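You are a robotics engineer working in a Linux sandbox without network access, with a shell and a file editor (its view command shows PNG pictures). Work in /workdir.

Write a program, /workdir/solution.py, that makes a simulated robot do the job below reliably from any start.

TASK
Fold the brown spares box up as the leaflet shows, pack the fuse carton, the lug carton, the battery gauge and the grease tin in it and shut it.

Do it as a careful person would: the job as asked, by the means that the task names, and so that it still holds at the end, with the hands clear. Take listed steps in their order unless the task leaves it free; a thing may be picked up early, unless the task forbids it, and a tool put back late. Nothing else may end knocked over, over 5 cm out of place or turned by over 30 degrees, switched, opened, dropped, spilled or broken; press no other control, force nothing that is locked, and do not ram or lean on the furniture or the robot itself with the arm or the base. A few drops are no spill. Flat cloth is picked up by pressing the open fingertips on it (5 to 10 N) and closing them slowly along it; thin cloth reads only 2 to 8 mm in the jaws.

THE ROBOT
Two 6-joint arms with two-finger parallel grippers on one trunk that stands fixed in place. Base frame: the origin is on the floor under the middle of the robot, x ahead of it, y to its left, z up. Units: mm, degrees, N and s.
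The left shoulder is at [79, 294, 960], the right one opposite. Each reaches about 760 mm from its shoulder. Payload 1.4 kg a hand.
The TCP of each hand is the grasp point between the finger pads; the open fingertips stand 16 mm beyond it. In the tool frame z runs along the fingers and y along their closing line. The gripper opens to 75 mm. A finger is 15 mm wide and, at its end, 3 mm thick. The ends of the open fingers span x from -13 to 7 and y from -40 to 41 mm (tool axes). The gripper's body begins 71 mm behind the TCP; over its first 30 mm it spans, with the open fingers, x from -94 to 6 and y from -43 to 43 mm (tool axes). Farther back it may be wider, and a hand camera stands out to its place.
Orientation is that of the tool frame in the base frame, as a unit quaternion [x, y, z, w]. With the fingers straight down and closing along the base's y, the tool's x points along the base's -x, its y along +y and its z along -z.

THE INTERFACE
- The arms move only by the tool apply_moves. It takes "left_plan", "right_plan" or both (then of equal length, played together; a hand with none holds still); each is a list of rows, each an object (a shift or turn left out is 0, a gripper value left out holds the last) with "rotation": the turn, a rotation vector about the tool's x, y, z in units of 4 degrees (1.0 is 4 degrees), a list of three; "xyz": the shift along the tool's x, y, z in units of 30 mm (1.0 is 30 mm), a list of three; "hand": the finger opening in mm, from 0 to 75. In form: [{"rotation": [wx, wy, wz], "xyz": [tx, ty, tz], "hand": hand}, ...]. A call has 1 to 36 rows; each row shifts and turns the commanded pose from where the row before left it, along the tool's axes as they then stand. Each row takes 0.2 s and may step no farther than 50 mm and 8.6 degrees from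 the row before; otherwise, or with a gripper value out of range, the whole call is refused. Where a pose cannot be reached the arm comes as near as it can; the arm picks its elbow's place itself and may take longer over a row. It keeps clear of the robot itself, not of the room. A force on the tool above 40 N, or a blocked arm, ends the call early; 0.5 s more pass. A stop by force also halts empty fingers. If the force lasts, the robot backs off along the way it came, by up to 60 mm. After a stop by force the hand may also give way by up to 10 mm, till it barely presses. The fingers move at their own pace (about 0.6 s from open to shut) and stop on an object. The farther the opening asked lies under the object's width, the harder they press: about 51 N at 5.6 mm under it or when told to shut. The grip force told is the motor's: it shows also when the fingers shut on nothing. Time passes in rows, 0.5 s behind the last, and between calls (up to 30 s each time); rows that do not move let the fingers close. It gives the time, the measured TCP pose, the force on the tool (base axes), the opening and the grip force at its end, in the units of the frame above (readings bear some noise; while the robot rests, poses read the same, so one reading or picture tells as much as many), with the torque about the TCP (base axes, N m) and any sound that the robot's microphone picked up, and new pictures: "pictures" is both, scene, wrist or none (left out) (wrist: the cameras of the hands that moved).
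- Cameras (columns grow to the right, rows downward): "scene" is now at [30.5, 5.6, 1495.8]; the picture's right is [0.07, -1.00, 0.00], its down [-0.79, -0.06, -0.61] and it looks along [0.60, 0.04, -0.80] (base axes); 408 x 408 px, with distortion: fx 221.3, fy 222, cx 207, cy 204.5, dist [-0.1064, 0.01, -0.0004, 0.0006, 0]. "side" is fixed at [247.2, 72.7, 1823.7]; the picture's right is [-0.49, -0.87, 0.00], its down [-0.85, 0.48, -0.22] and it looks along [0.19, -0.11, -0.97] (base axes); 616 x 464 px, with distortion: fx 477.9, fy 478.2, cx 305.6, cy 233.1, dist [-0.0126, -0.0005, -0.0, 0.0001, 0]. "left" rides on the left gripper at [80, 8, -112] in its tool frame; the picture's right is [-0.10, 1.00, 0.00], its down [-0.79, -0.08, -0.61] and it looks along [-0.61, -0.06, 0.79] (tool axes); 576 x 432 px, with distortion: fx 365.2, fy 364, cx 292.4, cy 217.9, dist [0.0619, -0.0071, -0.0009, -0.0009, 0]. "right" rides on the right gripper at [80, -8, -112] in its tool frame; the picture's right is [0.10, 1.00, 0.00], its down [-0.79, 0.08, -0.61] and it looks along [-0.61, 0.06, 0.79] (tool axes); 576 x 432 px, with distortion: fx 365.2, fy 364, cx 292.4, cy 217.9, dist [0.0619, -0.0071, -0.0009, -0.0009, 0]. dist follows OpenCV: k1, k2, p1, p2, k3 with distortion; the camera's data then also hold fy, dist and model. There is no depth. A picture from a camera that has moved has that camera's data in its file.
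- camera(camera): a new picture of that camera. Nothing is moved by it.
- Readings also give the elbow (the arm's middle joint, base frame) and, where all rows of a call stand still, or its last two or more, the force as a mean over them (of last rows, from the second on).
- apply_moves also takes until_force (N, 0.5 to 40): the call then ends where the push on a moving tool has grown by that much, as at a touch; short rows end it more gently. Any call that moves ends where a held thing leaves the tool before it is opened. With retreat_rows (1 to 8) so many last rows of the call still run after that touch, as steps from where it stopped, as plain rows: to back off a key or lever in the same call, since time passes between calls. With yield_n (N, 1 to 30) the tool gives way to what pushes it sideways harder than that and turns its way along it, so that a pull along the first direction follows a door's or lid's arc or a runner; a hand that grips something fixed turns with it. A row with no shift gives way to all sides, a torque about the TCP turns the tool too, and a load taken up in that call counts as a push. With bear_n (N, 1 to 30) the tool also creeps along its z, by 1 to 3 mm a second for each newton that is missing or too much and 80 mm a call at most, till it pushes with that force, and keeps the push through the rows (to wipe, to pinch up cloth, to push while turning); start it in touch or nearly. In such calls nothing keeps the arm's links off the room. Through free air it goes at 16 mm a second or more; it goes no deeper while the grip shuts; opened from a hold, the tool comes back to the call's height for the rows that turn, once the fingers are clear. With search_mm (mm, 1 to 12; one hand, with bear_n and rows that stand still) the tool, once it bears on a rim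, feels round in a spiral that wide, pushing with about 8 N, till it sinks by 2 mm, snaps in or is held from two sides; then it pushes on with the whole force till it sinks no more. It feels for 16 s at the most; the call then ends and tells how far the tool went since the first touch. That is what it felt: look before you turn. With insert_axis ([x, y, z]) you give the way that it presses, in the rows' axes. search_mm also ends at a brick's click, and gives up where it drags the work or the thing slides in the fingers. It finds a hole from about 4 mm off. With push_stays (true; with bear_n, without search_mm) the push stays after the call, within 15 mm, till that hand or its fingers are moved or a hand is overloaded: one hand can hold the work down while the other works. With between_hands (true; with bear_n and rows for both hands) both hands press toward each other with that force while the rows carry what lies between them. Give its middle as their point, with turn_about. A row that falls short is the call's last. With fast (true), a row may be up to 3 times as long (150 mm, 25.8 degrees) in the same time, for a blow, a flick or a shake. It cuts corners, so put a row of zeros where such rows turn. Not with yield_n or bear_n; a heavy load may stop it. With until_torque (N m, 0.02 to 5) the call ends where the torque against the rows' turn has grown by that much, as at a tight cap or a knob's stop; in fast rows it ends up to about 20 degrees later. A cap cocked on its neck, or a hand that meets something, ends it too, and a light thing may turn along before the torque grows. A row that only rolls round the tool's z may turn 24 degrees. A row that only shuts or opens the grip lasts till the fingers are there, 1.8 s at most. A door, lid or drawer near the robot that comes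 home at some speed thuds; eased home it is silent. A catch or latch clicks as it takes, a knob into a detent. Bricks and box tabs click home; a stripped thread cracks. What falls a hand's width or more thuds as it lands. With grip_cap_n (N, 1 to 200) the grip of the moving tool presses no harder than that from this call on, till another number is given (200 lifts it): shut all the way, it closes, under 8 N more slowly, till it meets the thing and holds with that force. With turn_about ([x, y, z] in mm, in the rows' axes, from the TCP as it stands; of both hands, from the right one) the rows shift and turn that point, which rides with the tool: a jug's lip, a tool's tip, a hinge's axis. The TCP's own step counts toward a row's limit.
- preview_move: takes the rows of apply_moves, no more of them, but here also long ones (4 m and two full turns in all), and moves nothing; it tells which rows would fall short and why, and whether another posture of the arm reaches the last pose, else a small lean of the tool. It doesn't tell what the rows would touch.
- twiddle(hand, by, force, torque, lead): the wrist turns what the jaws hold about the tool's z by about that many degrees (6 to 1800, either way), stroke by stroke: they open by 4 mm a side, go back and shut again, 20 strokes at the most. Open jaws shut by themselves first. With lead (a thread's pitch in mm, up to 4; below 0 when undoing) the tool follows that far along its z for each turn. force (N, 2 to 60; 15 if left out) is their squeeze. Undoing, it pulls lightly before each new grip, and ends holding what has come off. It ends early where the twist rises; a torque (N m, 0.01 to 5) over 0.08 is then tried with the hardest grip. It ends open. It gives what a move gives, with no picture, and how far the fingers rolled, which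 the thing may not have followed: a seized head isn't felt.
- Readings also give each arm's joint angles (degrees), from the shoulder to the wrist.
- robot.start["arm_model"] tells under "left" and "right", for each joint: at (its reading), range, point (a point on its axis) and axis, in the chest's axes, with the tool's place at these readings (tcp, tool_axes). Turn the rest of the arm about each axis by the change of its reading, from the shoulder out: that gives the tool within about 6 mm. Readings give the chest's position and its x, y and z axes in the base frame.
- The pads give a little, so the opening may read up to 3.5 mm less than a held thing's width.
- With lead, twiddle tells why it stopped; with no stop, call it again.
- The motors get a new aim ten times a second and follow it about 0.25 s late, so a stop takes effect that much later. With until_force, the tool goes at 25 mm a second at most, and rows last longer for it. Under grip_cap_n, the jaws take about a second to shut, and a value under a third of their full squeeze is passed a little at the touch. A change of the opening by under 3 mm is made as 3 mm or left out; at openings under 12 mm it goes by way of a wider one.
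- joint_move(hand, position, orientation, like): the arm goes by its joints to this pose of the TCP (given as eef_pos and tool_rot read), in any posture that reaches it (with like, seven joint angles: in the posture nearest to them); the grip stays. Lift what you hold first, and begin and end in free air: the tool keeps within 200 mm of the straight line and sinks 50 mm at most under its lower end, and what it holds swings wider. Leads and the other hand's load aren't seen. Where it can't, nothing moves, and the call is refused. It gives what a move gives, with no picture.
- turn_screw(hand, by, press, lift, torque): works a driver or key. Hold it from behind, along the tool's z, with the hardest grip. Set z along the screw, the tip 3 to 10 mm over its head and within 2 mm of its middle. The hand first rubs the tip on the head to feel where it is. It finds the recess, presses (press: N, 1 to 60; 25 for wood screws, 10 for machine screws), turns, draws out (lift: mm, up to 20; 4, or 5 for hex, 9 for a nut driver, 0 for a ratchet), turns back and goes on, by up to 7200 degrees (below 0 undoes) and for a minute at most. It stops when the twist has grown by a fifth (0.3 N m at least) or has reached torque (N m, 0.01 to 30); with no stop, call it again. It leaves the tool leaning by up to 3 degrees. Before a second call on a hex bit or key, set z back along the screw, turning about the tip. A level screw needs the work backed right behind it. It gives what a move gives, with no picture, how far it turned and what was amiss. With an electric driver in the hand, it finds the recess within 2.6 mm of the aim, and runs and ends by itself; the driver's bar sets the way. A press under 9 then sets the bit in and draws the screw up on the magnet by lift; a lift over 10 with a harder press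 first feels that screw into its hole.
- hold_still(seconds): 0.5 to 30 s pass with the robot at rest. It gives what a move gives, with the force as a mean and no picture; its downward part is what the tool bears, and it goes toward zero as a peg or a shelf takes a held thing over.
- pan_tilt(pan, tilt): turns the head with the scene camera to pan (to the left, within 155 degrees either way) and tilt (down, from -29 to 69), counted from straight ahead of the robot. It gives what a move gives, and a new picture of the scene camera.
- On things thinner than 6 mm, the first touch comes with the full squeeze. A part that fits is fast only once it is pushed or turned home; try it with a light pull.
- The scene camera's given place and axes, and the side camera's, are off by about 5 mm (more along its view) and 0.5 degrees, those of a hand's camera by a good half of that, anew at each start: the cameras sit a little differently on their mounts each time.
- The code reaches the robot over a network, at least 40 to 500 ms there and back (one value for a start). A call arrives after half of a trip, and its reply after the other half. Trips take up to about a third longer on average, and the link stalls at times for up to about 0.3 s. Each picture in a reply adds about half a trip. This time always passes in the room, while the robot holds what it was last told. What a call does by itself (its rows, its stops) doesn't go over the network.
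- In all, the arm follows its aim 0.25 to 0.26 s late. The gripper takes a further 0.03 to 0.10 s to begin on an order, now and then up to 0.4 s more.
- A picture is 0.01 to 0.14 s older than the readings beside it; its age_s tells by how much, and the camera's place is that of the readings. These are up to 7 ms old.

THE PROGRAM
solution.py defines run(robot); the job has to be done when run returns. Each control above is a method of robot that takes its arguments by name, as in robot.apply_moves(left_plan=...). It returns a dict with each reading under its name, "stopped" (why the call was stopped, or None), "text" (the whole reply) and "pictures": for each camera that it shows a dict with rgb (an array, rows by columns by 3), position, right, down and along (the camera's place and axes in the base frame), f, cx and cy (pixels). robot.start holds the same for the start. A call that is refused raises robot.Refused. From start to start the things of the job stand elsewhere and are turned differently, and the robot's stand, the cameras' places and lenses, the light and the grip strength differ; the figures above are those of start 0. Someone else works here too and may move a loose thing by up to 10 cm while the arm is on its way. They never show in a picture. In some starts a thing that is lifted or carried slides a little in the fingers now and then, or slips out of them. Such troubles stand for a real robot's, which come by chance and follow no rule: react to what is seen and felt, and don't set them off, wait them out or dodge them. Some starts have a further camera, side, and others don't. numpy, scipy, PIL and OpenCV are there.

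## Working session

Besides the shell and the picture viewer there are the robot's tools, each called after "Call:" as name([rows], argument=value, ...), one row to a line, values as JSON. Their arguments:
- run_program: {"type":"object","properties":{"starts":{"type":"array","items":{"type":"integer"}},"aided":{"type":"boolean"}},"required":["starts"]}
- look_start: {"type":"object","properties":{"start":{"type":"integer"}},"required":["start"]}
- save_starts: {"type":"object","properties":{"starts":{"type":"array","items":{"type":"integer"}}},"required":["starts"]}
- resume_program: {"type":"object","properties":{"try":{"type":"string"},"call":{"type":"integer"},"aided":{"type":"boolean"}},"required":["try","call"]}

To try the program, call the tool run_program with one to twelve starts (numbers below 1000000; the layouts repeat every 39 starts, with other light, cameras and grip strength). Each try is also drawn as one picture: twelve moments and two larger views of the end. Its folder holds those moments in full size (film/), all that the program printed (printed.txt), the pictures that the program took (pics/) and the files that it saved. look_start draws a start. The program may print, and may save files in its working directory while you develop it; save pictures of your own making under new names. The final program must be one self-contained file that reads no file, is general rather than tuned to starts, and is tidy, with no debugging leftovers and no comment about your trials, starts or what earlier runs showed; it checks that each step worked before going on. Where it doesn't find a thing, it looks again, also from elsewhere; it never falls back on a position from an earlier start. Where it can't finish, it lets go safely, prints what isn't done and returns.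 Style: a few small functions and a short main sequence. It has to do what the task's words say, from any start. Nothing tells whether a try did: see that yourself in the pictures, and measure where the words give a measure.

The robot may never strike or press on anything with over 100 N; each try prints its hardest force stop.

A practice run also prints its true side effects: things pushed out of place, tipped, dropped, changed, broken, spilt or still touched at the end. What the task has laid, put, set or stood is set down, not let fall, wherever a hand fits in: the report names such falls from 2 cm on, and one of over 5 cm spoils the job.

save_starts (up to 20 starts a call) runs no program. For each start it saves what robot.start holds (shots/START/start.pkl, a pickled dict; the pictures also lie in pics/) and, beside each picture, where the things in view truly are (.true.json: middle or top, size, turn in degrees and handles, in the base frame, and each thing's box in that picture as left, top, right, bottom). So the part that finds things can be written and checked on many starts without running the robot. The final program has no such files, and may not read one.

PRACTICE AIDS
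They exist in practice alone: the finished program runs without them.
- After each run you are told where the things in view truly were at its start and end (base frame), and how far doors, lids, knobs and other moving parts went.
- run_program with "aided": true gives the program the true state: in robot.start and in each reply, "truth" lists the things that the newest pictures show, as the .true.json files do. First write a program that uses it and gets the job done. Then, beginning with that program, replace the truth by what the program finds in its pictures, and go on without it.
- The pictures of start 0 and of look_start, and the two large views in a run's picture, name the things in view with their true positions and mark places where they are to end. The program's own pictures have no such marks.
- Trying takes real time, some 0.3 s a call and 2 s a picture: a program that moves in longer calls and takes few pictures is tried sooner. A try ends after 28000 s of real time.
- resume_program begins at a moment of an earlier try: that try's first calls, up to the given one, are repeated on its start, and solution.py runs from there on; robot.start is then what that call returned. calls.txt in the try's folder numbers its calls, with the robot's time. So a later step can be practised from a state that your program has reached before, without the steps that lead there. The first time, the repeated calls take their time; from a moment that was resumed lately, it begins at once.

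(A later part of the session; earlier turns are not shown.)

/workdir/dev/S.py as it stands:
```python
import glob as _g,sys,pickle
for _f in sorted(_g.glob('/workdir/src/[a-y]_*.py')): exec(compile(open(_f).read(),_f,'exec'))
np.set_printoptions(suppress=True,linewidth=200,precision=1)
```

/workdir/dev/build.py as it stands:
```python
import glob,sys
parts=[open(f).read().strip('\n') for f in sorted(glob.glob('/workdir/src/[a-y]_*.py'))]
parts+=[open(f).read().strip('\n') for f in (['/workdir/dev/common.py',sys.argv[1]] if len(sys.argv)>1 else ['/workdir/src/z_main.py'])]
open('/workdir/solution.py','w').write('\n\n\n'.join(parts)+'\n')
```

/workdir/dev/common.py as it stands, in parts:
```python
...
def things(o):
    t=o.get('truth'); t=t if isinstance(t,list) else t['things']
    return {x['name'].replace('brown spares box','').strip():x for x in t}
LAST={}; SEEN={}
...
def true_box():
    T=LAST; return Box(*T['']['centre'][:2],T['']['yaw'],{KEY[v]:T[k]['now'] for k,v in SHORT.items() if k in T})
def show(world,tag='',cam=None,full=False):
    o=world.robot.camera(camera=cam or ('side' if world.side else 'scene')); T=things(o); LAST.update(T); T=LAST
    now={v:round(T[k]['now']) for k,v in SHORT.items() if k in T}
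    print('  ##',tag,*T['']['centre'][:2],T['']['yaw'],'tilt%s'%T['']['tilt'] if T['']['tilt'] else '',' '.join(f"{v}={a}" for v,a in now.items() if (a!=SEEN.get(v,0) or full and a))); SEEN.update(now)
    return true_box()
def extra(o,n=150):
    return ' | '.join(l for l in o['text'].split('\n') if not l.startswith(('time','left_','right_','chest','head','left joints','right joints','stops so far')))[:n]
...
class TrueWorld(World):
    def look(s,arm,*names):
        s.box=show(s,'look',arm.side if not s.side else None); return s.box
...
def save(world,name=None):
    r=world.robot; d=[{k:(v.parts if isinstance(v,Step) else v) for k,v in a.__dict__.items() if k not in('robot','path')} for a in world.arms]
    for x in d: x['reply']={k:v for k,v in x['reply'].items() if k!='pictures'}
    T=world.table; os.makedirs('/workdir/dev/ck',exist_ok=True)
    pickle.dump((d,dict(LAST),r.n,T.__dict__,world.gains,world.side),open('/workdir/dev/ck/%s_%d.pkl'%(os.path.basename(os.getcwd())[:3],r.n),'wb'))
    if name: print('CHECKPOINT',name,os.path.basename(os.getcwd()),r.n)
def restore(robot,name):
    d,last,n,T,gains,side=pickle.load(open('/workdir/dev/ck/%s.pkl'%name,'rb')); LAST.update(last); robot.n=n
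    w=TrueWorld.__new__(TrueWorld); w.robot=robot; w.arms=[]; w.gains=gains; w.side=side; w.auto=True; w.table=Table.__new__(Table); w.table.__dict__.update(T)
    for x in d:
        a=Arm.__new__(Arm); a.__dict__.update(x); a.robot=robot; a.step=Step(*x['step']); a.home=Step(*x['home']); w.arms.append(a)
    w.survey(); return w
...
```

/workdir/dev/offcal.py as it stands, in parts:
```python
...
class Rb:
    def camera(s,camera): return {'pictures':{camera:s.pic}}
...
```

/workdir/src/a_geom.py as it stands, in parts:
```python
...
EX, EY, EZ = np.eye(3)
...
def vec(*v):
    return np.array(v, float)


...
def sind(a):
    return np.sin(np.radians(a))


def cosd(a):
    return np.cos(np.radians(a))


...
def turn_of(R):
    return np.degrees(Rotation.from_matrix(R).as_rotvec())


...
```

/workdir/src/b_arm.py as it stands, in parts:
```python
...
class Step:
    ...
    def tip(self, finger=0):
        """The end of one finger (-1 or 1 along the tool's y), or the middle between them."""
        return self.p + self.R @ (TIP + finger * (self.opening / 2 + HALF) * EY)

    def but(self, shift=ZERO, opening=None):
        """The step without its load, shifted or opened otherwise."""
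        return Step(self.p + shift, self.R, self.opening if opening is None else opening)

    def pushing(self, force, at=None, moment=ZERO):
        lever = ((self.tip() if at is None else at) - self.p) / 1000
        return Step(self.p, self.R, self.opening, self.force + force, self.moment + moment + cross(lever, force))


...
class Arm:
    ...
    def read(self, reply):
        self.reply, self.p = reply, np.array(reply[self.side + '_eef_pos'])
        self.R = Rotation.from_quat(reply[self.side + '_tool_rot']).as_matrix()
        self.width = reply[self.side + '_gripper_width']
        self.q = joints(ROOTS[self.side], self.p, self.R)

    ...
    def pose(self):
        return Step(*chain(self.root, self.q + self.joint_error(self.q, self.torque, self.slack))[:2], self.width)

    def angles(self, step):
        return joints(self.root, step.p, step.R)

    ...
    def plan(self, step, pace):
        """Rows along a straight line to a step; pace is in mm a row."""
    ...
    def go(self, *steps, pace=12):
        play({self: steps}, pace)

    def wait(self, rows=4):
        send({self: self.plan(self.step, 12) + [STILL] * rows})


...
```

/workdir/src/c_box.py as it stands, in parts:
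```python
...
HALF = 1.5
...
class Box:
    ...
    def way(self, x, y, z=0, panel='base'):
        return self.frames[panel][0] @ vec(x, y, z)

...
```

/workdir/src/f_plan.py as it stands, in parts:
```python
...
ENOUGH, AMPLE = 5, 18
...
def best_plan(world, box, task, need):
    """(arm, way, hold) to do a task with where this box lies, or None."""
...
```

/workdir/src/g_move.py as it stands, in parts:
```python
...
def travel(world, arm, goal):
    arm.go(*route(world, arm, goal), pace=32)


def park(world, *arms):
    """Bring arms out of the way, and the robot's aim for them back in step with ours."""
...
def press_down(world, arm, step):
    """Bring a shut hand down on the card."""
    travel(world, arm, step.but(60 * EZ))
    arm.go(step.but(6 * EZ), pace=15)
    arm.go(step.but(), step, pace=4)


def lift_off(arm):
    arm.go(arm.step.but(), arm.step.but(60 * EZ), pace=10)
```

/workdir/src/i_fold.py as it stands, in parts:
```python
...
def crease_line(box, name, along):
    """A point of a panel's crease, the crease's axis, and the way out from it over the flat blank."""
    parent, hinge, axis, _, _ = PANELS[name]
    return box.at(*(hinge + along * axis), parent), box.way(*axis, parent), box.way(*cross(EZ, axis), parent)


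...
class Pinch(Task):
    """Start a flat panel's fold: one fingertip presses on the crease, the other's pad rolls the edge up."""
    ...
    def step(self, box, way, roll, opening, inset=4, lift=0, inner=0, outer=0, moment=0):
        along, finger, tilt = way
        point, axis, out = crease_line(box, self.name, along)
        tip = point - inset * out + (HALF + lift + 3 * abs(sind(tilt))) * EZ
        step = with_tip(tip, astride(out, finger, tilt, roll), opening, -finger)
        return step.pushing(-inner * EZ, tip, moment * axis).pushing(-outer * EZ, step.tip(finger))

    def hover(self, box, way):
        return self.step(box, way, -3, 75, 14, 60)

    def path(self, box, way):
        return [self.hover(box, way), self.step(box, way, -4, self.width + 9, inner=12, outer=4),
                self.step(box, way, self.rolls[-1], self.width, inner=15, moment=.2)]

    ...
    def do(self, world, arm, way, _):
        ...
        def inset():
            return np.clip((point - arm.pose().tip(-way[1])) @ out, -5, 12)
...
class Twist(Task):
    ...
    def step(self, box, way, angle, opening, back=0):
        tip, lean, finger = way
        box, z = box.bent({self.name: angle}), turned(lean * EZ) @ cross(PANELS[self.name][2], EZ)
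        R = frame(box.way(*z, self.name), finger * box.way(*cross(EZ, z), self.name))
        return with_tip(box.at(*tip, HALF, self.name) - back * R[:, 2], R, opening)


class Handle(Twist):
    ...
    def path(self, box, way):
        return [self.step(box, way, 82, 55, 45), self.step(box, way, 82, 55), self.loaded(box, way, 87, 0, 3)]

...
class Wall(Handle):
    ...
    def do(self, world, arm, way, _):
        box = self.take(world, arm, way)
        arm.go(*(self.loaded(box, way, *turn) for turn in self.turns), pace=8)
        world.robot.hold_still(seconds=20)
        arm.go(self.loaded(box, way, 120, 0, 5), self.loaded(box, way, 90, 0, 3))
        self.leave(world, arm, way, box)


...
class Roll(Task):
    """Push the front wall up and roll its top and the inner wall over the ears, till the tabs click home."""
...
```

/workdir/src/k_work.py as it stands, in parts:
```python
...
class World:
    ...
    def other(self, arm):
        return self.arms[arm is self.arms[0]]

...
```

View /workdir/runs/045_start0/film.png

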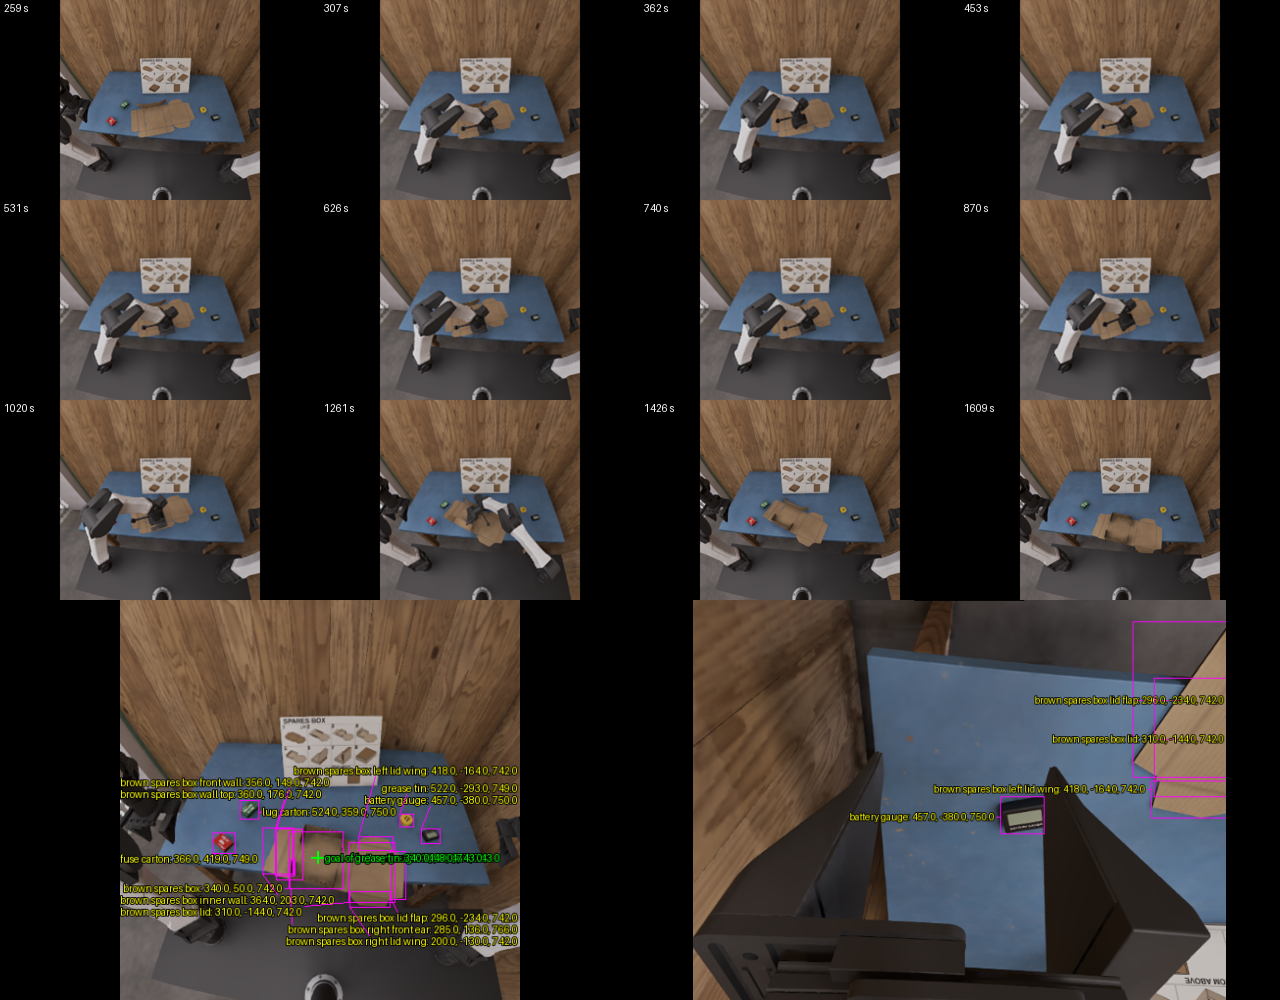

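```bash
cd /workdir && cat > dev/lp.py <<'EOF'
def lpinch(w,P,arm,way,fi=15,fo=3,cap=13,cap2=None,rolls=(40,),ins=9,M=.25,N=16,pace=30,spare=5,names=None):
    box=w.box; point,axis,out=crease_line(box,P.name,way[0]); opening=P.width*cosd(box.angles[P.name])+ins-HALF+spare; level=-np.degrees(np.arcsin(3/opening)); log=[]
    at=lambda *a,**k:P.step(box,way,*a,**k); inset=lambda:np.clip((point-arm.pose().tip(-way[1]))@out,-5,20)
    def st(tag,pic=True):
        p=arm.pose(); i,o=p.tip(-way[1])-point,p.tip(way[1])-point; s='%s i(%.1f %.1f) o(%.1f %.1f) w%.1f g%.0f'%(tag,i@out,i[2]+1.5,o@out,o[2]+1.5,arm.width,arm.reply[arm.side+'_gripper_force'])
        if pic: LAST.update(things(w.robot.camera(camera=arm.side))); b=true_box(); s+=' b%.0f '%((b.t-box.t)@out)+'/'.join('%.0f'%b.angles[n] for n in names or [P.name])
        log.append(s)
    arm.go(at(level,opening,ins,30),at(level,opening,ins,8),pace=15); st('above',0); e=ins-inset()
    arm.go(at(level,opening,ins+e,5),at(level,opening,ins+e),at(level,opening,ins+e,inner=8,outer=7),pace=4); st('touch',0)
    level+=turn_of(arm.pose().R@arm.step.R.T)@axis; d,lift=inset(),(arm.pose().tip(-way[1])-arm.step.tip(-way[1]))[2]
    arm.go(at(level,opening,d,lift,fi,fo),pace=4)
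    slack=opening-(P.width*cosd(box.angles[P.name])+d-HALF)
    arm.grip=cap; arm.go(at(level,opening-slack,d,lift,fi,fo),pace=3); arm.wait(2); st('shut')
    for roll in rolls:
        arm.grip=cap2 or cap
        d=inset(); arm.go(at(level+2,arm.width,d,lift,N,moment=M/2),at(roll,arm.width,d,lift,N,moment=M),pace=pace); st('r%d'%roll)
        if arm.width<35: break
    arm.go(at(10,arm.width,d,inner=4),pace=20); arm.grip=0; arm.go(arm.step.but(3*EZ,min(75,opening+8))); arm.go(P.hover(box,way),pace=20)
    print('   ',' | '.join(log))
    return w.look(arm)
EOF
cat dev/lp.py > dev/t17.py; cat >> dev/t17.py <<'EOF'
def trial(robot):
    w=restore(robot,'045_684'); P=Pinch('top',53.3,15,(34,)); arm=w.arms[0]
    P.ways=[x for x in P.ways if x[1][2]==0 and x[1][0]==0]; print(best_plan(w,w.box,P,-20)); way=(0,1,0)
    travel(w,arm,P.hover(w.box,way)); w.look(arm)
    for i in range(2):
        b=lpinch(w,P,arm,way,ins=11,names=['top','inner'])
        if b.angles['inner']>3 or b.angles['top']>15: break
    save(w,'pinched')
EOF
python3 dev/build.py dev/t17.py
```

```text
(no output)
```

Call:
resume_program(try="045_start0", call=684, aided=true)

```text
start 0: the program ran to its end; ended at 1646 s after 27 calls; force stops 0; side effects: none; picture: runs/046_start0/film.png
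truly, at the start (base frame, mm): brown spares box middle [416.0, 65.0, 741.0], turned -169.0 degrees; fuse carton middle [366.0, 419.0, 749.0], turned 59.0 degrees; brown spares box inside top [416.0, 64.0, 743.0], turned -169.0 degrees; lug carton middle [524.0, 359.0, 750.0], turned -31.0 degrees; battery gauge middle [457.0, -380.0, 750.0], turned 108.0 degrees; grease tin middle [522.0, -293.0, 749.0], turned 139.0 degrees; brown spares box inner wall middle [385.0, 217.0, 741.0], turned to 0.0 degrees (shut 90.0, open 0.0); brown spares box wall top middle [390.0, 191.0, 741.0], turned to -0.0 degrees (shut 90.0, open 0.0); brown spares box front wall middle [396.0, 164.0, 741.0], turned to -0.0 degrees (shut 90.0, open 0.0); brown spares box right front ear middle [277.0, 142.0, 741.0], turned to -0.0 degrees (shut 90.0, open 0.0); brown spares box right side middle [297.0, 42.0, 741.0], turned to 0.0 degrees (shut 90.0, open 0.0); brown spares box left front ear middle [514.0, 189.0, 741.0], turned to -0.0 degrees (shut 90.0, open 0.0); brown spares box left side middle [534.0, 89.0, 741.0], turned to 0.0 degrees (shut 90.0, open 0.0); brown spares box back wall middle [435.0, -33.0, 741.0], turned to -0.0 degrees (shut 90.0, open 0.0); brown spares box right back ear middle [317.0, -57.0, 741.0], turned to 0.0 degrees (shut 90.0, open 0.0); brown spares box left back ear middle [553.0, -9.0, 741.0], turned to 0.0 degrees (shut 90.0, open 0.0)
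truly, at the end (base frame, mm): brown spares box middle [344.0, 38.0, 742.0], turned 170.0 degrees; fuse carton middle [366.0, 419.0, 749.0], turned 59.0 degrees; brown spares box inside top [343.0, 37.0, 743.0], turned 170.0 degrees; lug carton middle [524.0, 359.0, 750.0], turned -31.0 degrees; battery gauge middle [457.0, -380.0, 750.0], turned 108.0 degrees; grease tin middle [522.0, -293.0, 749.0], turned 139.0 degrees; brown spares box inner wall middle [370.0, 191.0, 744.0], turned to -0.9 degrees (shut 90.0, open 0.0); brown spares box wall top middle [366.0, 165.0, 742.0], turned to 5.9 degrees (shut 90.0, open 0.0); brown spares box front wall middle [361.0, 138.0, 742.0], turned to 0.1 degrees (shut 90.0, open 0.0); brown spares box left front ear middle [422.0, 98.0, 764.0], turned to 92.1 degrees (shut 90.0, open 0.0); brown spares box right front ear middle [290.0, 125.0, 766.0], turned to 84.0 degrees (shut 90.0, open 0.0); brown spares box left side middle [438.0, 22.0, 766.0], turned to 92.1 degrees (shut 90.0, open 0.0); brown spares box right side middle [248.0, 55.0, 766.0], turned to 88.7 degrees (shut 90.0, open 0.0); brown spares box left back ear middle [398.0, -48.0, 764.0], turned to 85.6 degrees (shut 90.0, open 0.0); brown spares box right back ear middle [262.0, -23.0, 766.0], turned to 87.0 degrees (shut 90.0, open 0.0); brown spares box back wall middle [326.0, -61.0, 742.0], turned to -0.0 degrees (shut 90.0, open 0.0)
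truly, parts that move: brown spares box inner wall turns from 90 (shut) to 0 (open) degrees: 0 at the start, -1.2 to 0.1 on the way, -0.9 at the end; brown spares box wall top turns from 90 (shut) to 0 (open) degrees: -0 at the start, -0 to 6 on the way, 5.9 at the end; brown spares box front wall turns from 90 (shut) to 0 (open) degrees: -0 at the start, -0.2 to 0.5 on the way, 0.1 at the end; brown spares box right front ear turns from 90 (shut) to 0 (open) degrees: -0 at the start, -0 to 84.1 on the way, 84 at the end; brown spares box right side turns from 90 (shut) to 0 (open) degrees: 0 at the start, 0 to 88.8 on the way, 88.7 at the end; brown spares box left front ear turns from 90 (shut) to 0 (open) degrees: -0 at the start, -31 to 154.6 on the way, 92.1 at the end; brown spares box left side turns from 90 (shut) to 0 (open) degrees: 0 at the start, 0 to 92.1 on the way, 92.1 at the end; brown spares box back wall turns from 90 (shut) to 0 (open) degrees: -0 at the start, -2.3 to -0 on the way, -0 at the end
```

```bash
cd /workdir; dev/p 400 | sed 's/np.float64//g; s/array//g' | head -60
```

```text
  ## survey 340.0 50.0 171.0  wt=1 rfe=84 lfe=86 rbe=87 lbe=86 rs=89 ls=88
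(<<run_path>.Arm object at 0x7fe57e0557f0>, (0, 1, 0), None)
  ## look 340.0 50.0 171.0  
    above i(-8.7 8.8) o(62.1 5.5) w67.9 g0 | touch i(-10.2 4.4) o(60.4 1.6) w67.7 g0 | shut i(-7.8 4.5) o(55.9 1.9) w60.8 g10 b2 1/0 | r40 i(-6.7 5.5) o(23.8 29.4) w35.9 g0 b0 6/-1
  ## look 344.0 44.0 170.0  iw=-1 wt=6 lfe=92 ls=92
    above i(-10.5 8.6) o(62.4 5.4) w69.9 g0 | touch i(-10.6 4.4) o(62.2 1.4) w69.9 g0 | shut i(-7.8 4.6) o(55.9 2.0) w60.8 g8 b2 6/-1 | r40 i(-0.1 5.1) o(23.0 23.7) w26.7 g0 b1 6/-1
  ## look 344.0 38.0 170.0  
CHECKPOINT pinched 046_start0 711
```

```bash
cd /workdir && cat dev/lp.py > dev/t17.py; cat >> dev/t17.py <<'EOF'
def trial(robot):
    w=restore(robot,'045_684'); P=Pinch('top',53.3,15,(34,)); arm=w.arms[0]
    way=(-24,1,0)
    travel(w,arm,P.hover(w.box,way)); w.look(arm)
    for i in range(3):
        b=lpinch(w,P,arm,way,ins=9,rolls=(32,),names=['top','inner'])
        if b.angles['inner']>3 or b.angles['top']>15: break
    park(w,arm); save(w,'pinched')
    R=Roll([]); plan=best_plan(w,w.box,R,ENOUGH); print(plan[1]); R.do(w,*plan); show(w,'end',full=True)
EOF
python3 dev/build.py dev/t17.py
```

```text
(no output)
```

Call:
resume_program(try="045_start0", call=684, aided=true)

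```text
start 0: the program ran to its end; ended at 1701 s after 66 calls; force stops 0; side effects: spares front is still touched; spares roll is still touched; picture: runs/047_start0/film.png
truly, at the start (base frame, mm): brown spares box middle [416.0, 65.0, 741.0], turned -169.0 degrees; fuse carton middle [366.0, 419.0, 749.0], turned 59.0 degrees; brown spares box inside top [416.0, 64.0, 743.0], turned -169.0 degrees; lug carton middle [524.0, 359.0, 750.0], turned -31.0 degrees; battery gauge middle [457.0, -380.0, 750.0], turned 108.0 degrees; grease tin middle [522.0, -293.0, 749.0], turned 139.0 degrees; brown spares box inner wall middle [385.0, 217.0, 741.0], turned to 0.0 degrees (shut 90.0, open 0.0); brown spares box wall top middle [390.0, 191.0, 741.0], turned to -0.0 degrees (shut 90.0, open 0.0); brown spares box front wall middle [396.0, 164.0, 741.0], turned to -0.0 degrees (shut 90.0, open 0.0); brown spares box right front ear middle [277.0, 142.0, 741.0], turned to -0.0 degrees (shut 90.0, open 0.0); brown spares box right side middle [297.0, 42.0, 741.0], turned to 0.0 degrees (shut 90.0, open 0.0); brown spares box left front ear middle [514.0, 189.0, 741.0], turned to -0.0 degrees (shut 90.0, open 0.0); brown spares box left side middle [534.0, 89.0, 741.0], turned to 0.0 degrees (shut 90.0, open 0.0); brown spares box back wall middle [435.0, -33.0, 741.0], turned to -0.0 degrees (shut 90.0, open 0.0); brown spares box right back ear middle [317.0, -57.0, 741.0], turned to 0.0 degrees (shut 90.0, open 0.0); brown spares box left back ear middle [553.0, -9.0, 741.0], turned to 0.0 degrees (shut 90.0, open 0.0)
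truly, at the end (base frame, mm): brown spares box middle [339.0, 32.0, 741.0], turned 172.0 degrees; fuse carton middle [366.0, 419.0, 749.0], turned 59.0 degrees; brown spares box inside top [339.0, 30.0, 743.0], turned 172.0 degrees; lug carton middle [524.0, 359.0, 750.0], turned -31.0 degrees; battery gauge middle [457.0, -380.0, 750.0], turned 108.0 degrees; grease tin middle [522.0, -293.0, 749.0], turned 139.0 degrees; brown spares box wall top middle [353.0, 134.0, 785.0], turned to 42.9 degrees (shut 90.0, open 0.0); brown spares box front wall middle [351.0, 121.0, 761.0], turned to 55.7 degrees (shut 90.0, open 0.0); brown spares box inner wall middle [352.0, 129.0, 811.0], turned to 1.5 degrees (shut 90.0, open 0.0); brown spares box back wall middle [326.0, -68.0, 741.0], turned to 0.0 degrees (shut 90.0, open 0.0); brown spares box right back ear middle [259.0, -33.0, 767.0], turned to 87.0 degrees (shut 90.0, open 0.0); brown spares box right front ear middle [281.0, 115.0, 767.0], turned to 86.1 degrees (shut 90.0, open 0.0); brown spares box left front ear middle [417.0, 97.0, 767.0], turned to 85.5 degrees (shut 90.0, open 0.0); brown spares box right side middle [243.0, 45.0, 766.0], turned to 87.7 degrees (shut 90.0, open 0.0); brown spares box left side middle [436.0, 19.0, 766.0], turned to 86.8 degrees (shut 90.0, open 0.0); brown spares box lid middle [313.0, -163.0, 741.0], turned to -0.0 degrees (shut 90.0, open 0.0)
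truly, parts that move: brown spares box inner wall turns from 90 (shut) to 0 (open) degrees: 0 at the start, -1.1 to 14.6 on the way, 1.5 at the end; brown spares box wall top turns from 90 (shut) to 0 (open) degrees: -0 at the start, -0 to 69 on the way, 42.9 at the end; brown spares box front wall turns from 90 (shut) to 0 (open) degrees: -0 at the start, -1.1 to 55.7 on the way, 55.7 at the end; brown spares box right front ear turns from 90 (shut) to 0 (open) degrees: -0 at the start, -0 to 86.1 on the way, 86.1 at the end; brown spares box right side turns from 90 (shut) to 0 (open) degrees: 0 at the start, 0 to 88.7 on the way, 87.7 at the end; brown spares box left front ear turns from 90 (shut) to 0 (open) degrees: -0 at the start, -0 to 85.8 on the way, 85.5 at the end; brown spares box left side turns from 90 (shut) to 0 (open) degrees: 0 at the start, 0 to 88.5 on the way, 86.8 at the end; brown spares box back wall turns from 90 (shut) to 0 (open) degrees: -0 at the start, -0 to 0.1 on the way, 0 at the end
```

```bash
cd /workdir; dev/p 300 | sed 's/np.float64//g; s/array//g' | head -60
```

```text
  ## survey 340.0 50.0 171.0  wt=1 rfe=84 lfe=86 rbe=87 lbe=86 rs=89 ls=88
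  ## look 340.0 50.0 171.0  
    above i(-7.5 8.7) o(61.3 5.7) w65.8 g0 | touch i(-7.8 4.3) o(60.9 1.6) w65.8 g0 | shut i(-5.9 4.3) o(55.6 1.7) w58.6 g8 b2 1/0 | r32 i(-1.3 5.0) o(32.5 25.6) w36.5 g0 b2 6/-1
  ## look 340.0 48.0 171.0  iw=-1 wt=6
    above i(-6.9 8.0) o(61.4 4.7) w65.3 g0 | touch i(-8.8 4.4) o(59.4 1.4) w65.3 g0 | shut i(-5.9 4.2) o(55.8 1.6) w58.8 g11 b2 6/-1 | r32 i(0.7 5.4) o(43.6 32.4) w47.7 g15 b1 29/15
  ## look 340.0 31.0 172.0  iw=0 wt=8 fw=-1 lfe=82
    above i(-6.7 7.8) o(61.3 4.5) w65.0 g0 | touch i(-8.6 5.2) o(59.4 2.3) w65.0 g0 | shut i(-5.7 5.6) o(54.7 2.9) w57.5 g12 b2 8/0 | r32 i(-1.1 6.5) o(41.2 33.8) w47.8 g14 b1 31/14
  ## look 340.0 30.0 172.0  wt=13 fw=0
CHECKPOINT pinched 047_start0 724
(0, 1, 0)
  ## look 340.0 30.0 172.0  
 l tip [  -0.2 -195.1    0.5] err [-0.2  0.7 -2.8] [ 0.  -0.3  0.2] w 0.0 g37   ##  340.0 30.0 172.0  
 l tip [  -0.1 -176.3    3.3] err [-0.1 -1.5 -2.1] [0.5 0.1 0.4] w 0.0 g37   ##  340.0 30.0 172.0  
 l tip [   0.1 -168.7   24.2] err [ 0.1 -5.8 -0.2] [ 0.2 -0.2  0.5] w 0.0 g37   ##  340.0 30.0 172.0  iw=7 wt=23 fw=5
 l tip [   0.  -146.5   46.1] err [ 0.  -3.7  1.8] [ 0.2 -0.6  0.2] w 0.0 g37   ##  340.0 30.0 172.0  iw=13 wt=46 fw=8
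 l tip [   0.5 -131.7   55.1] err [ 0.5 -1.5 -2.6] [ 0.4 -0.6  0.2] w 20.2 g0   ##  340.0 30.0 172.0  iw=12 wt=66 fw=18
 l tip [   0.2 -111.6   69.3] err [ 0.2  1.6 -1.1] [ 1.1 -0.5 -0.1] w 40.0 g0   ##  340.0 30.0 172.0  iw=10 wt=69 fw=42 rfe=85 lfe=83 rs=88 ls=87
 l tip [ -2.1 -85.9  77.3] err [-2.1  6.3  1.5] [ 2.1 -0.2  0.1] w 44.3 g0   ##  340.0 30.0 172.0  iw=6 wt=60 fw=37 rfe=86 lfe=85
 l tip [  0.1 -88.9  58.6] err [  0.1  -9.9 -10.4] [-2.2 -0.2 -0.1] w 54.9 g2   ##  340.0 30.0 172.0  iw=5 wt=56 fw=33
 l tip [  0.1 -88.9  58.6] err [  0.1  -9.9 -10.4] [-2.2 -0.2 -0.1] w 54.9 g2   ##  340.0 30.0 172.0  
 l tip [  3.5 -94.7  39.5] err [  3.5 -29.6 -23.2] [-7.4 -0.8 -0.2] w 51.0 g0   ##  340.0 30.0 172.0  iw=3 wt=48 fw=29
   !! 750 stopped in row 15 (left hand): the held thing left the tool; the commanded pose is now the measured one stopped in row 15 (left hand): the held thing left the tool; the commanded pose is now the measured one
Traceback (most recent call last):
  File "solution.py", line 1460, in run
    try: trial(Counted(robot))
         ~~~~~^^^^^^^^^^^^^^^^
  File "solution.py", line 1494, in trial
    R=Roll([]); plan=best_plan(w,w.box,R,ENOUGH); print(plan[1]); R.do(w,*plan); show(w,'end',full=True)
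                                                                  ~~~~^^^^^^^^^
  File "solution.py", line 1310, in do
    arm.go(self.step(box, way, inward, up, max(0, 8 - turn / 4), inward + np.interp(up, (44, 52), (1, 12)), -1,
    ~~~~~~^^^^^^^^^^^^^^^^^^^^^^^^^^^^^^^^^^^^^^^^^^^^^^^^^^^^^^^^^^^^^^^^^^^^^^^^^^^^^^^^^^^^^^^^^^^^^^^^^^^^^
  File "solution.py", line 298, in go
    play({self: steps}, pace)
    ~~~~^^^^^^^^^^^^^^^^^^^^^
  File "solution.py", line 332, in play
    send(plans)
    ~~~~^^^^^^^
  File "solution.py", line 320, in send
    raise Trouble('a move was cut short: ' + ended)
<run_path>.Trouble: a move was cut short: stopped in row 15 (left hand): the held thing left the tool; the commanded pose is now the measured one
```

```bash
cd /workdir && cat > dev/rl.py <<'EOF'
def rise_row(front,top,inner,lean,opening,mf,mt):
    a=np.cumsum([front,top,inner]); d=lambda t:vec(-cosd(t),sind(t))
    T=48.2*d(a[0]); E=T+6.7*d(a[1])+46.6*d(a[2]); w=max(a[2],95); tip=E-11*d(w)-3*d(w+90)
    C=E if a[2]<95 else tip
    F=np.linalg.solve(np.array([[C[1],-C[0]],[(C-T)[1],-(C-T)[0]]]),1000*vec(mf,mt))
    return (tip[0],tip[1]+1.5,lean,opening,*F)
STATES=[(4,24,6,25,0,.2,.12),(12,40,10,25,0,.3,.2),(25,52,10,25,0,.3,.21),(42,58,10,20,20,.3,.2),(60,62,10,15,40,.3,.2),(76,65,10,12,48,.3,.21),(88,72,10,10,50,.3,.25),(90,88,12,8,52,.28,.27)]
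def roll(w,R,arm,way,hold):
    press_down(w,w.other(arm),hold); travel(w,arm,R.path(w.box,way)[0]); box=w.look(arm,'top')
    first=rise_row(0,box.angles['top'],box.angles['inner'],25,0,0,0); z=max(4,first[1])
    rows=[(first[0]-16,z,25,0),(first[0]+1,z,25,0,1,0)]+[rise_row(*s) for s in STATES]
    steps=[R.step(box,way,*row) for row in rows]
    def st(tag=''):
        t=(arm.pose().tip(-way[1])-box.at(0,-76.5))@box.R; e=(arm.step.tip(-way[1])-box.at(0,-76.5))@box.R
        print(tag,'aim',e[1:],'F',(arm.step.force@box.R)[1:],'tip',t[1:],'w%.0f'%arm.width,extra(arm.reply,60),end=''); show(w); return t
    arm.go(steps[0].but(46*EZ),steps[0].but(5*EZ))
    for s in steps: arm.go(s,pace=6); st()
    save(w,'risen')
    for i in range(12):
        _,inward,up=(arm.pose().tip(-way[1])-box.at(0,-76.5))@box.R
        if up<25: break
        turn=np.degrees(np.arctan2(50-up,inward-6))+12; inward,up=6+37*cosd(turn),50-37*sind(turn)
        arm.go(R.step(box,way,inward,up,max(0,8-turn/4),inward+np.interp(up,(40,48),(1,10)),-1,-min(14,9+2*i)*np.interp(turn,(30,70),(1,.5))),pace=5); st('t%.0f'%turn)
    arm.grip=200; arm.go(R.step(box,way,9,18,0,9,0,-6),pace=4); arm.wait(); st('shut')
    arm.grip=0; arm.go(arm.step.but(opening=25)); arm.go(R.step(box,way,12,75,0,25)); w.look(arm); lift_off(w.other(arm))
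EOF
cat dev/rl.py > dev/t18.py; cat >> dev/t18.py <<'EOF'
def trial(robot):
    w=restore(robot,'047_724')
    R=Roll([]); plan=best_plan(w,w.box,R,ENOUGH); print(plan[1]); roll(w,R,*plan); show(w,'end',full=True); park(w,*w.arms); save(w,'rolled')
EOF
python3 dev/build.py dev/t18.py; cd dev; python3 -c "
exec(open('S.py').read()); exec(open('rl.py').read())
for s in STATES: print(np.round(rise_row(*s),1))"
```

```text
[-96.6  23.4  25.    0.    1.8   1.5]
[-77.1  47.2  25.    0.    3.5   1.4]
[-51.6  64.2  25.    0.    3.9   0.2]
[-25.3  74.8  20.   20.    4.5  -1.3]
[ 1.  77.4 15.  40.   3.9 -2.6]
[23.2 72.4 12.  48.   2.9 -4. ]
[39.2 61.1 10.  50.   1.2 -5.8]
[42.3 46.7  8.  52.   0.2 -6.4]
```

Call:
resume_program(try="047_start0", call=724, aided=true)

```text
start 0: the program ran to its end; ended at 1723 s after 39 calls; force stops 0; side effects: none; picture: runs/048_start0/film.png
truly, at the start (base frame, mm): brown spares box middle [416.0, 65.0, 741.0], turned -169.0 degrees; fuse carton middle [366.0, 419.0, 749.0], turned 59.0 degrees; brown spares box inside top [416.0, 64.0, 743.0], turned -169.0 degrees; lug carton middle [524.0, 359.0, 750.0], turned -31.0 degrees; battery gauge middle [457.0, -380.0, 750.0], turned 108.0 degrees; grease tin middle [522.0, -293.0, 749.0], turned 139.0 degrees; brown spares box inner wall middle [385.0, 217.0, 741.0], turned to 0.0 degrees (shut 90.0, open 0.0); brown spares box wall top middle [390.0, 191.0, 741.0], turned to -0.0 degrees (shut 90.0, open 0.0); brown spares box front wall middle [396.0, 164.0, 741.0], turned to -0.0 degrees (shut 90.0, open 0.0); brown spares box right front ear middle [277.0, 142.0, 741.0], turned to -0.0 degrees (shut 90.0, open 0.0); brown spares box right side middle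 [297.0, 42.0, 741.0], turned to 0.0 degrees (shut 90.0, open 0.0); brown spares box left front ear middle [514.0, 189.0, 741.0], turned to -0.0 degrees (shut 90.0, open 0.0); brown spares box left side middle [534.0, 89.0, 741.0], turned to 0.0 degrees (shut 90.0, open 0.0); brown spares box back wall middle [435.0, -33.0, 741.0], turned to -0.0 degrees (shut 90.0, open 0.0); brown spares box right back ear middle [317.0, -57.0, 741.0], turned to 0.0 degrees (shut 90.0, open 0.0); brown spares box left back ear middle [553.0, -9.0, 741.0], turned to 0.0 degrees (shut 90.0, open 0.0)
truly, at the end (base frame, mm): brown spares box middle [340.0, 30.0, 741.0], turned 172.0 degrees; fuse carton middle [366.0, 419.0, 749.0], turned 59.0 degrees; brown spares box inside top [340.0, 28.0, 743.0], turned 172.0 degrees; lug carton middle [524.0, 359.0, 750.0], turned -31.0 degrees; battery gauge middle [457.0, -380.0, 750.0], turned 108.0 degrees; grease tin middle [522.0, -293.0, 749.0], turned 139.0 degrees; brown spares box lid flap middle [301.0, -255.0, 742.0], turned to 0.2 degrees (shut 90.0, open 0.0); brown spares box lid middle [314.0, -165.0, 742.0], turned to -0.4 degrees (shut 90.0, open 0.0); brown spares box right lid wing middle [204.0, -153.0, 742.0], turned to 0.2 degrees (shut 90.0, open 0.0); brown spares box wall top middle [354.0, 134.0, 783.0], turned to 54.4 degrees (shut 90.0, open 0.0); brown spares box left lid wing middle [423.0, -183.0, 742.0], turned to 0.3 degrees (shut 90.0, open 0.0); brown spares box inner wall middle [351.0, 110.0, 790.0], turned to 62.8 degrees (shut 90.0, open 0.0); brown spares box front wall middle [353.0, 121.0, 760.0], turned to 51.7 degrees (shut 90.0, open 0.0)
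truly, parts that move: brown spares box inner wall turns from 90 (shut) to 0 (open) degrees: 0 at the start, -1.1 to 111.5 on the way, 62.8 at the end; brown spares box wall top turns from 90 (shut) to 0 (open) degrees: -0 at the start, -0 to 98 on the way, 54.4 at the end; brown spares box front wall turns from 90 (shut) to 0 (open) degrees: -0 at the start, -1.1 to 90.5 on the way, 51.7 at the end; brown spares box right front ear turns from 90 (shut) to 0 (open) degrees: -0 at the start, -0 to 90.1 on the way, 89.1 at the end; brown spares box right side turns from 90 (shut) to 0 (open) degrees: 0 at the start, 0 to 90.1 on the way, 90 at the end; brown spares box left front ear turns from 90 (shut) to 0 (open) degrees: -0 at the start, -0 to 92.4 on the way, 89.2 at the end; brown spares box left side turns from 90 (shut) to 0 (open) degrees: 0 at the start, 0 to 90.3 on the way, 90.3 at the end; brown spares box back wall turns from 90 (shut) to 0 (open) degrees: -0 at the start, -0 to 0.4 on the way, 0.3 at the end
```

```bash
cd /workdir; dev/p 300 | sed 's/np.float64//g; s/array//g' | head -60
```

```text
  ## survey 340.0 30.0 172.0  wt=13 rfe=84 lfe=82 rbe=87 lbe=86 rs=89 ls=88
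(0, 1, 0)
  ## look 340.0 30.0 172.0  
 aim [-120.1    4. ] F [0. 0.] tip [-120.5    0.8] w0   ##  340.0 30.0 172.0  
 aim [-103.1    4. ] F [1. 0.] tip [-100.8    1.7] w0   ##  340.0 30.0 172.0  
 aim [-96.6  23.4] F [1.8 1.5] tip [-94.6  25. ] w0   ##  340.0 30.0 172.0  iw=4 wt=18 fw=7
 aim [-77.1  47.2] F [3.5 1.4] tip [-76.3  50.1] w0   ##  340.0 30.0 172.0  iw=12 wt=32 fw=14
 aim [-51.6  64.2] F [3.9 0.2] tip [-50.5  64.1] w0   ##  340.0 30.0 172.0  wt=45 fw=27
 aim [-25.3  74.8] F [ 4.5 -1.3] tip [-16.6  78. ] w20   ##  340.0 30.0 172.0  iw=11 wt=50 fw=52 rfe=86 lfe=85 rs=88 ls=87
 aim [ 1.  77.4] F [ 3.9 -2.6] tip [12.6 80.2] w40   ##  340.0 30.0 172.0  iw=10 fw=74 rfe=88 lfe=88
 aim [23.2 72.4] F [ 2.9 -4. ] tip [32.8 72.8] w48   ##  340.0 30.0 172.0  iw=9 fw=90 rfe=90 lfe=92
 aim [39.2 61.1] F [ 1.2 -5.8] tip [40.1 55.7] w48   ##  340.0 30.0 172.0  iw=11 wt=75 rs=89 ls=88
 aim [42.3 46.7] F [ 0.2 -6.4] tip [40.  40.1] w51   ##  340.0 30.0 172.0  iw=13 wt=97 rs=90 ls=90
CHECKPOINT risen 048_start0 751
t28 aim [38.6 32.5] F [-1. -9.] tip [37.6 22.6] w40   ##  340.0 30.0 172.0  iw=37 wt=98 lfe=91
shut aim [ 9. 18.] F [ 0. -6.] tip [ 9.4 21.5] w8   ##  340.0 30.0 172.0  iw=112 wt=69 lfe=90
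  ## look 340.0 30.0 172.0  iw=63 wt=54 fw=52 rfe=89 lfe=89
  ## end 340.0 30.0 172.0  iw=63 wt=54 fw=52 rfe=89 lfe=89 rbe=87 lbe=86 rs=90 ls=90
CHECKPOINT rolled 048_start0 763
```

```bash
cd /workdir && cat >> dev/rl.py <<'EOF'
def tuck_row(turn,lean,r=37,squeeze=0,down=3):
    pad=vec(6.7,49.7)+r*vec(cosd(turn),-sind(turn))+1.5*vec(sind(turn),cosd(turn)); e=vec(cosd(lean),sind(lean))
    outer=vec(-1.5,50) if lean<0 else vec(-1.5,pad[1])
    dn=8*cosd(turn)+down; tip=pad+1.5*e
    return (*tip,lean,(pad-outer)@e-squeeze,(250-dn*pad[0])/45,-dn)
def tuck(w,R,arm,way,box,rows,cap=14):
    def st(tag=''):
        t=(arm.pose().tip(-way[1])-box.at(0,-76.5))@box.R; e=(arm.step.tip(-way[1])-box.at(0,-76.5))@box.R
        print(tag,'aim',e[1:],'F',(arm.step.force@box.R)[1:],'tip',t[1:],'w%.0f/%.0f g%.0f'%(arm.width,arm.step.opening,arm.reply[arm.side+'_gripper_force']),extra(arm.reply,60),end=''); show(w); return t
    for row in rows: arm.go(R.step(box,way,*tuck_row(*row)),pace=5); st('t%d'%row[0])
    arm.grip=cap; arm.go(R.step(box,way,*tuck_row(90,*rows[-1][1:])),pace=4); arm.wait(); st('shut')
    return st
EOF
cat dev/rl.py > dev/t19.py; cat >> dev/t19.py <<'EOF'
def trial(robot):
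    w=restore(robot,'048_751'); R=Roll([]); arm=w.arms[0]; way=(0,1,0); box=w.box
    st=tuck(w,R,arm,way,box,[(30,4),(45,0),(56,-5),(65,-8),(73,-10),(80,-10),(86,-10)])
    s=arm.step; arm.go(s.pushing(-8*EZ),pace=4); st('down')
    arm.grip=0; arm.go(arm.step.but(opening=30)); st('open'); arm.go(R.step(box,way,12,75,0,30)); w.look(arm); save(w,'tucked')
EOF
python3 dev/build.py dev/t19.py
```

```text
(no output)
```

Call:
resume_program(try="048_start0", call=751, aided=true)

```text
start 0: the program ran to its end; ended at 1707 s after 8 calls; force stops 0; side effects: spares is still touched; spares front is still touched; spares inner is still touched; picture: runs/049_start0/film.png
truly, at the start (base frame, mm): brown spares box middle [416.0, 65.0, 741.0], turned -169.0 degrees; fuse carton middle [366.0, 419.0, 749.0], turned 59.0 degrees; brown spares box inside top [416.0, 64.0, 743.0], turned -169.0 degrees; lug carton middle [524.0, 359.0, 750.0], turned -31.0 degrees; battery gauge middle [457.0, -380.0, 750.0], turned 108.0 degrees; grease tin middle [522.0, -293.0, 749.0], turned 139.0 degrees; brown spares box inner wall middle [385.0, 217.0, 741.0], turned to 0.0 degrees (shut 90.0, open 0.0); brown spares box wall top middle [390.0, 191.0, 741.0], turned to -0.0 degrees (shut 90.0, open 0.0); brown spares box front wall middle [396.0, 164.0, 741.0], turned to -0.0 degrees (shut 90.0, open 0.0); brown spares box right front ear middle [277.0, 142.0, 741.0], turned to -0.0 degrees (shut 90.0, open 0.0); brown spares box right side middle [297.0, 42.0, 741.0], turned to 0.0 degrees (shut 90.0, open 0.0); brown spares box left front ear middle [514.0, 189.0, 741.0], turned to -0.0 degrees (shut 90.0, open 0.0); brown spares box left side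 middle [534.0, 89.0, 741.0], turned to 0.0 degrees (shut 90.0, open 0.0); brown spares box back wall middle [435.0, -33.0, 741.0], turned to -0.0 degrees (shut 90.0, open 0.0); brown spares box right back ear middle [317.0, -57.0, 741.0], turned to 0.0 degrees (shut 90.0, open 0.0); brown spares box left back ear middle [553.0, -9.0, 741.0], turned to 0.0 degrees (shut 90.0, open 0.0)
truly, at the end (base frame, mm): brown spares box middle [340.0, 30.0, 742.0], turned 172.0 degrees; fuse carton middle [366.0, 419.0, 749.0], turned 59.0 degrees; brown spares box inside top [340.0, 28.0, 743.0], turned 172.0 degrees; lug carton middle [524.0, 359.0, 750.0], turned -31.0 degrees; battery gauge middle [457.0, -380.0, 750.0], turned 108.0 degrees; grease tin middle [522.0, -293.0, 749.0], turned 139.0 degrees; brown spares box inner wall middle [348.0, 89.0, 767.0], turned to 59.9 degrees (shut 90.0, open 0.0); brown spares box front wall middle [350.0, 105.0, 766.0], turned to 90.5 degrees (shut 90.0, open 0.0); brown spares box wall top middle [350.0, 101.0, 789.0], turned to 96.6 degrees (shut 90.0, open 0.0); brown spares box back wall middle [326.0, -70.0, 742.0], turned to 0.1 degrees (shut 90.0, open 0.0); brown spares box right back ear middle [261.0, -35.0, 765.0], turned to 87.0 degrees (shut 90.0, open 0.0); brown spares box right front ear middle [283.0, 111.0, 766.0], turned to 90.3 degrees (shut 90.0, open 0.0); brown spares box left back ear middle [399.0, -54.0, 765.0], turned to 85.6 degrees (shut 90.0, open 0.0); brown spares box right side middle [244.0, 42.0, 766.0], turned to 90.0 degrees (shut 90.0, open 0.0); brown spares box left side middle [436.0, 17.0, 766.0], turned to 90.3 degrees (shut 90.0, open 0.0); brown spares box lid middle [314.0, -165.0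, 742.0], turned to -0.0 degrees (shut 90.0, open 0.0)
truly, parts that move: brown spares box inner wall turns from 90 (shut) to 0 (open) degrees: 0 at the start, 0 to 59.9 on the way, 59.9 at the end; brown spares box wall top turns from 90 (shut) to 0 (open) degrees: -0 at the start, -0 to 98 on the way, 96.6 at the end; brown spares box front wall turns from 90 (shut) to 0 (open) degrees: -0 at the start, -0 to 90.5 on the way, 90.5 at the end; brown spares box right front ear turns from 90 (shut) to 0 (open) degrees: -0 at the start, -0 to 90.3 on the way, 90.3 at the end; brown spares box right side turns from 90 (shut) to 0 (open) degrees: 0 at the start, 0 to 90 on the way, 90 at the end; brown spares box left front ear turns from 90 (shut) to 0 (open) degrees: -0 at the start, -0 to 92.4 on the way, 91.8 at the end; brown spares box left side turns from 90 (shut) to 0 (open) degrees: 0 at the start, 0 to 90.3 on the way, 90.3 at the end; brown spares box back wall turns from 90 (shut) to 0 (open) degrees: -0 at the start, -0 to 0.2 on the way, 0.1 at the end
```

```bash
cd /workdir; dev/p 300 | sed 's/np.float64//g; s/array//g' | head -60
```

```text
  ## survey 340.0 30.0 172.0  iw=13 wt=97 fw=90 rfe=90 lfe=92 rbe=87 lbe=86 rs=90 ls=90
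t30 aim [41.  32.6] F [-3.2 -9.9] tip [30.  17.7] w42/41 g1   ##  340.0 30.0 172.0  iw=51 wt=98
t45 aim [35.4 24.6] F [-1.  -8.7] tip [35.   7.2] w37/35 g1   ##  340.0 30.0 172.0  iw=49 wt=96
t56 aim [30.1 19.7] F [ 0.8 -7.5] tip [31.7  4.8] w32/33 g8   ##  340.0 30.0 172.0  iw=54 wt=97
   !! 759 stopped in row 5 (left hand): the held thing left the tool; the commanded pose is now the measured one stopped in row 5 (left hand): the held thing left the tool; the commanded pose is now the measured one
Traceback (most recent call last):
  File "solution.py", line 1460, in run
    try: trial(Counted(robot))
         ~~~~~^^^^^^^^^^^^^^^^
  File "solution.py", line 1505, in trial
    st=tuck(w,R,arm,way,box,[(30,4),(45,0),(56,-5),(65,-8),(73,-10),(80,-10),(86,-10)])
  File "solution.py", line 1500, in tuck
    for row in rows: arm.go(R.step(box,way,*tuck_row(*row)),pace=5); st('t%d'%row[0])
                     ~~~~~~^^^^^^^^^^^^^^^^^^^^^^^^^^^^^^^^^^^^^^^^
  File "solution.py", line 298, in go
    play({self: steps}, pace)
    ~~~~^^^^^^^^^^^^^^^^^^^^^
  File "solution.py", line 332, in play
    send(plans)
    ~~~~^^^^^^^
  File "solution.py", line 320, in send
    raise Trouble('a move was cut short: ' + ended)
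<run_path>.Trouble: a move was cut short: stopped in row 5 (left hand): the held thing left the tool; the commanded pose is now the measured one
```

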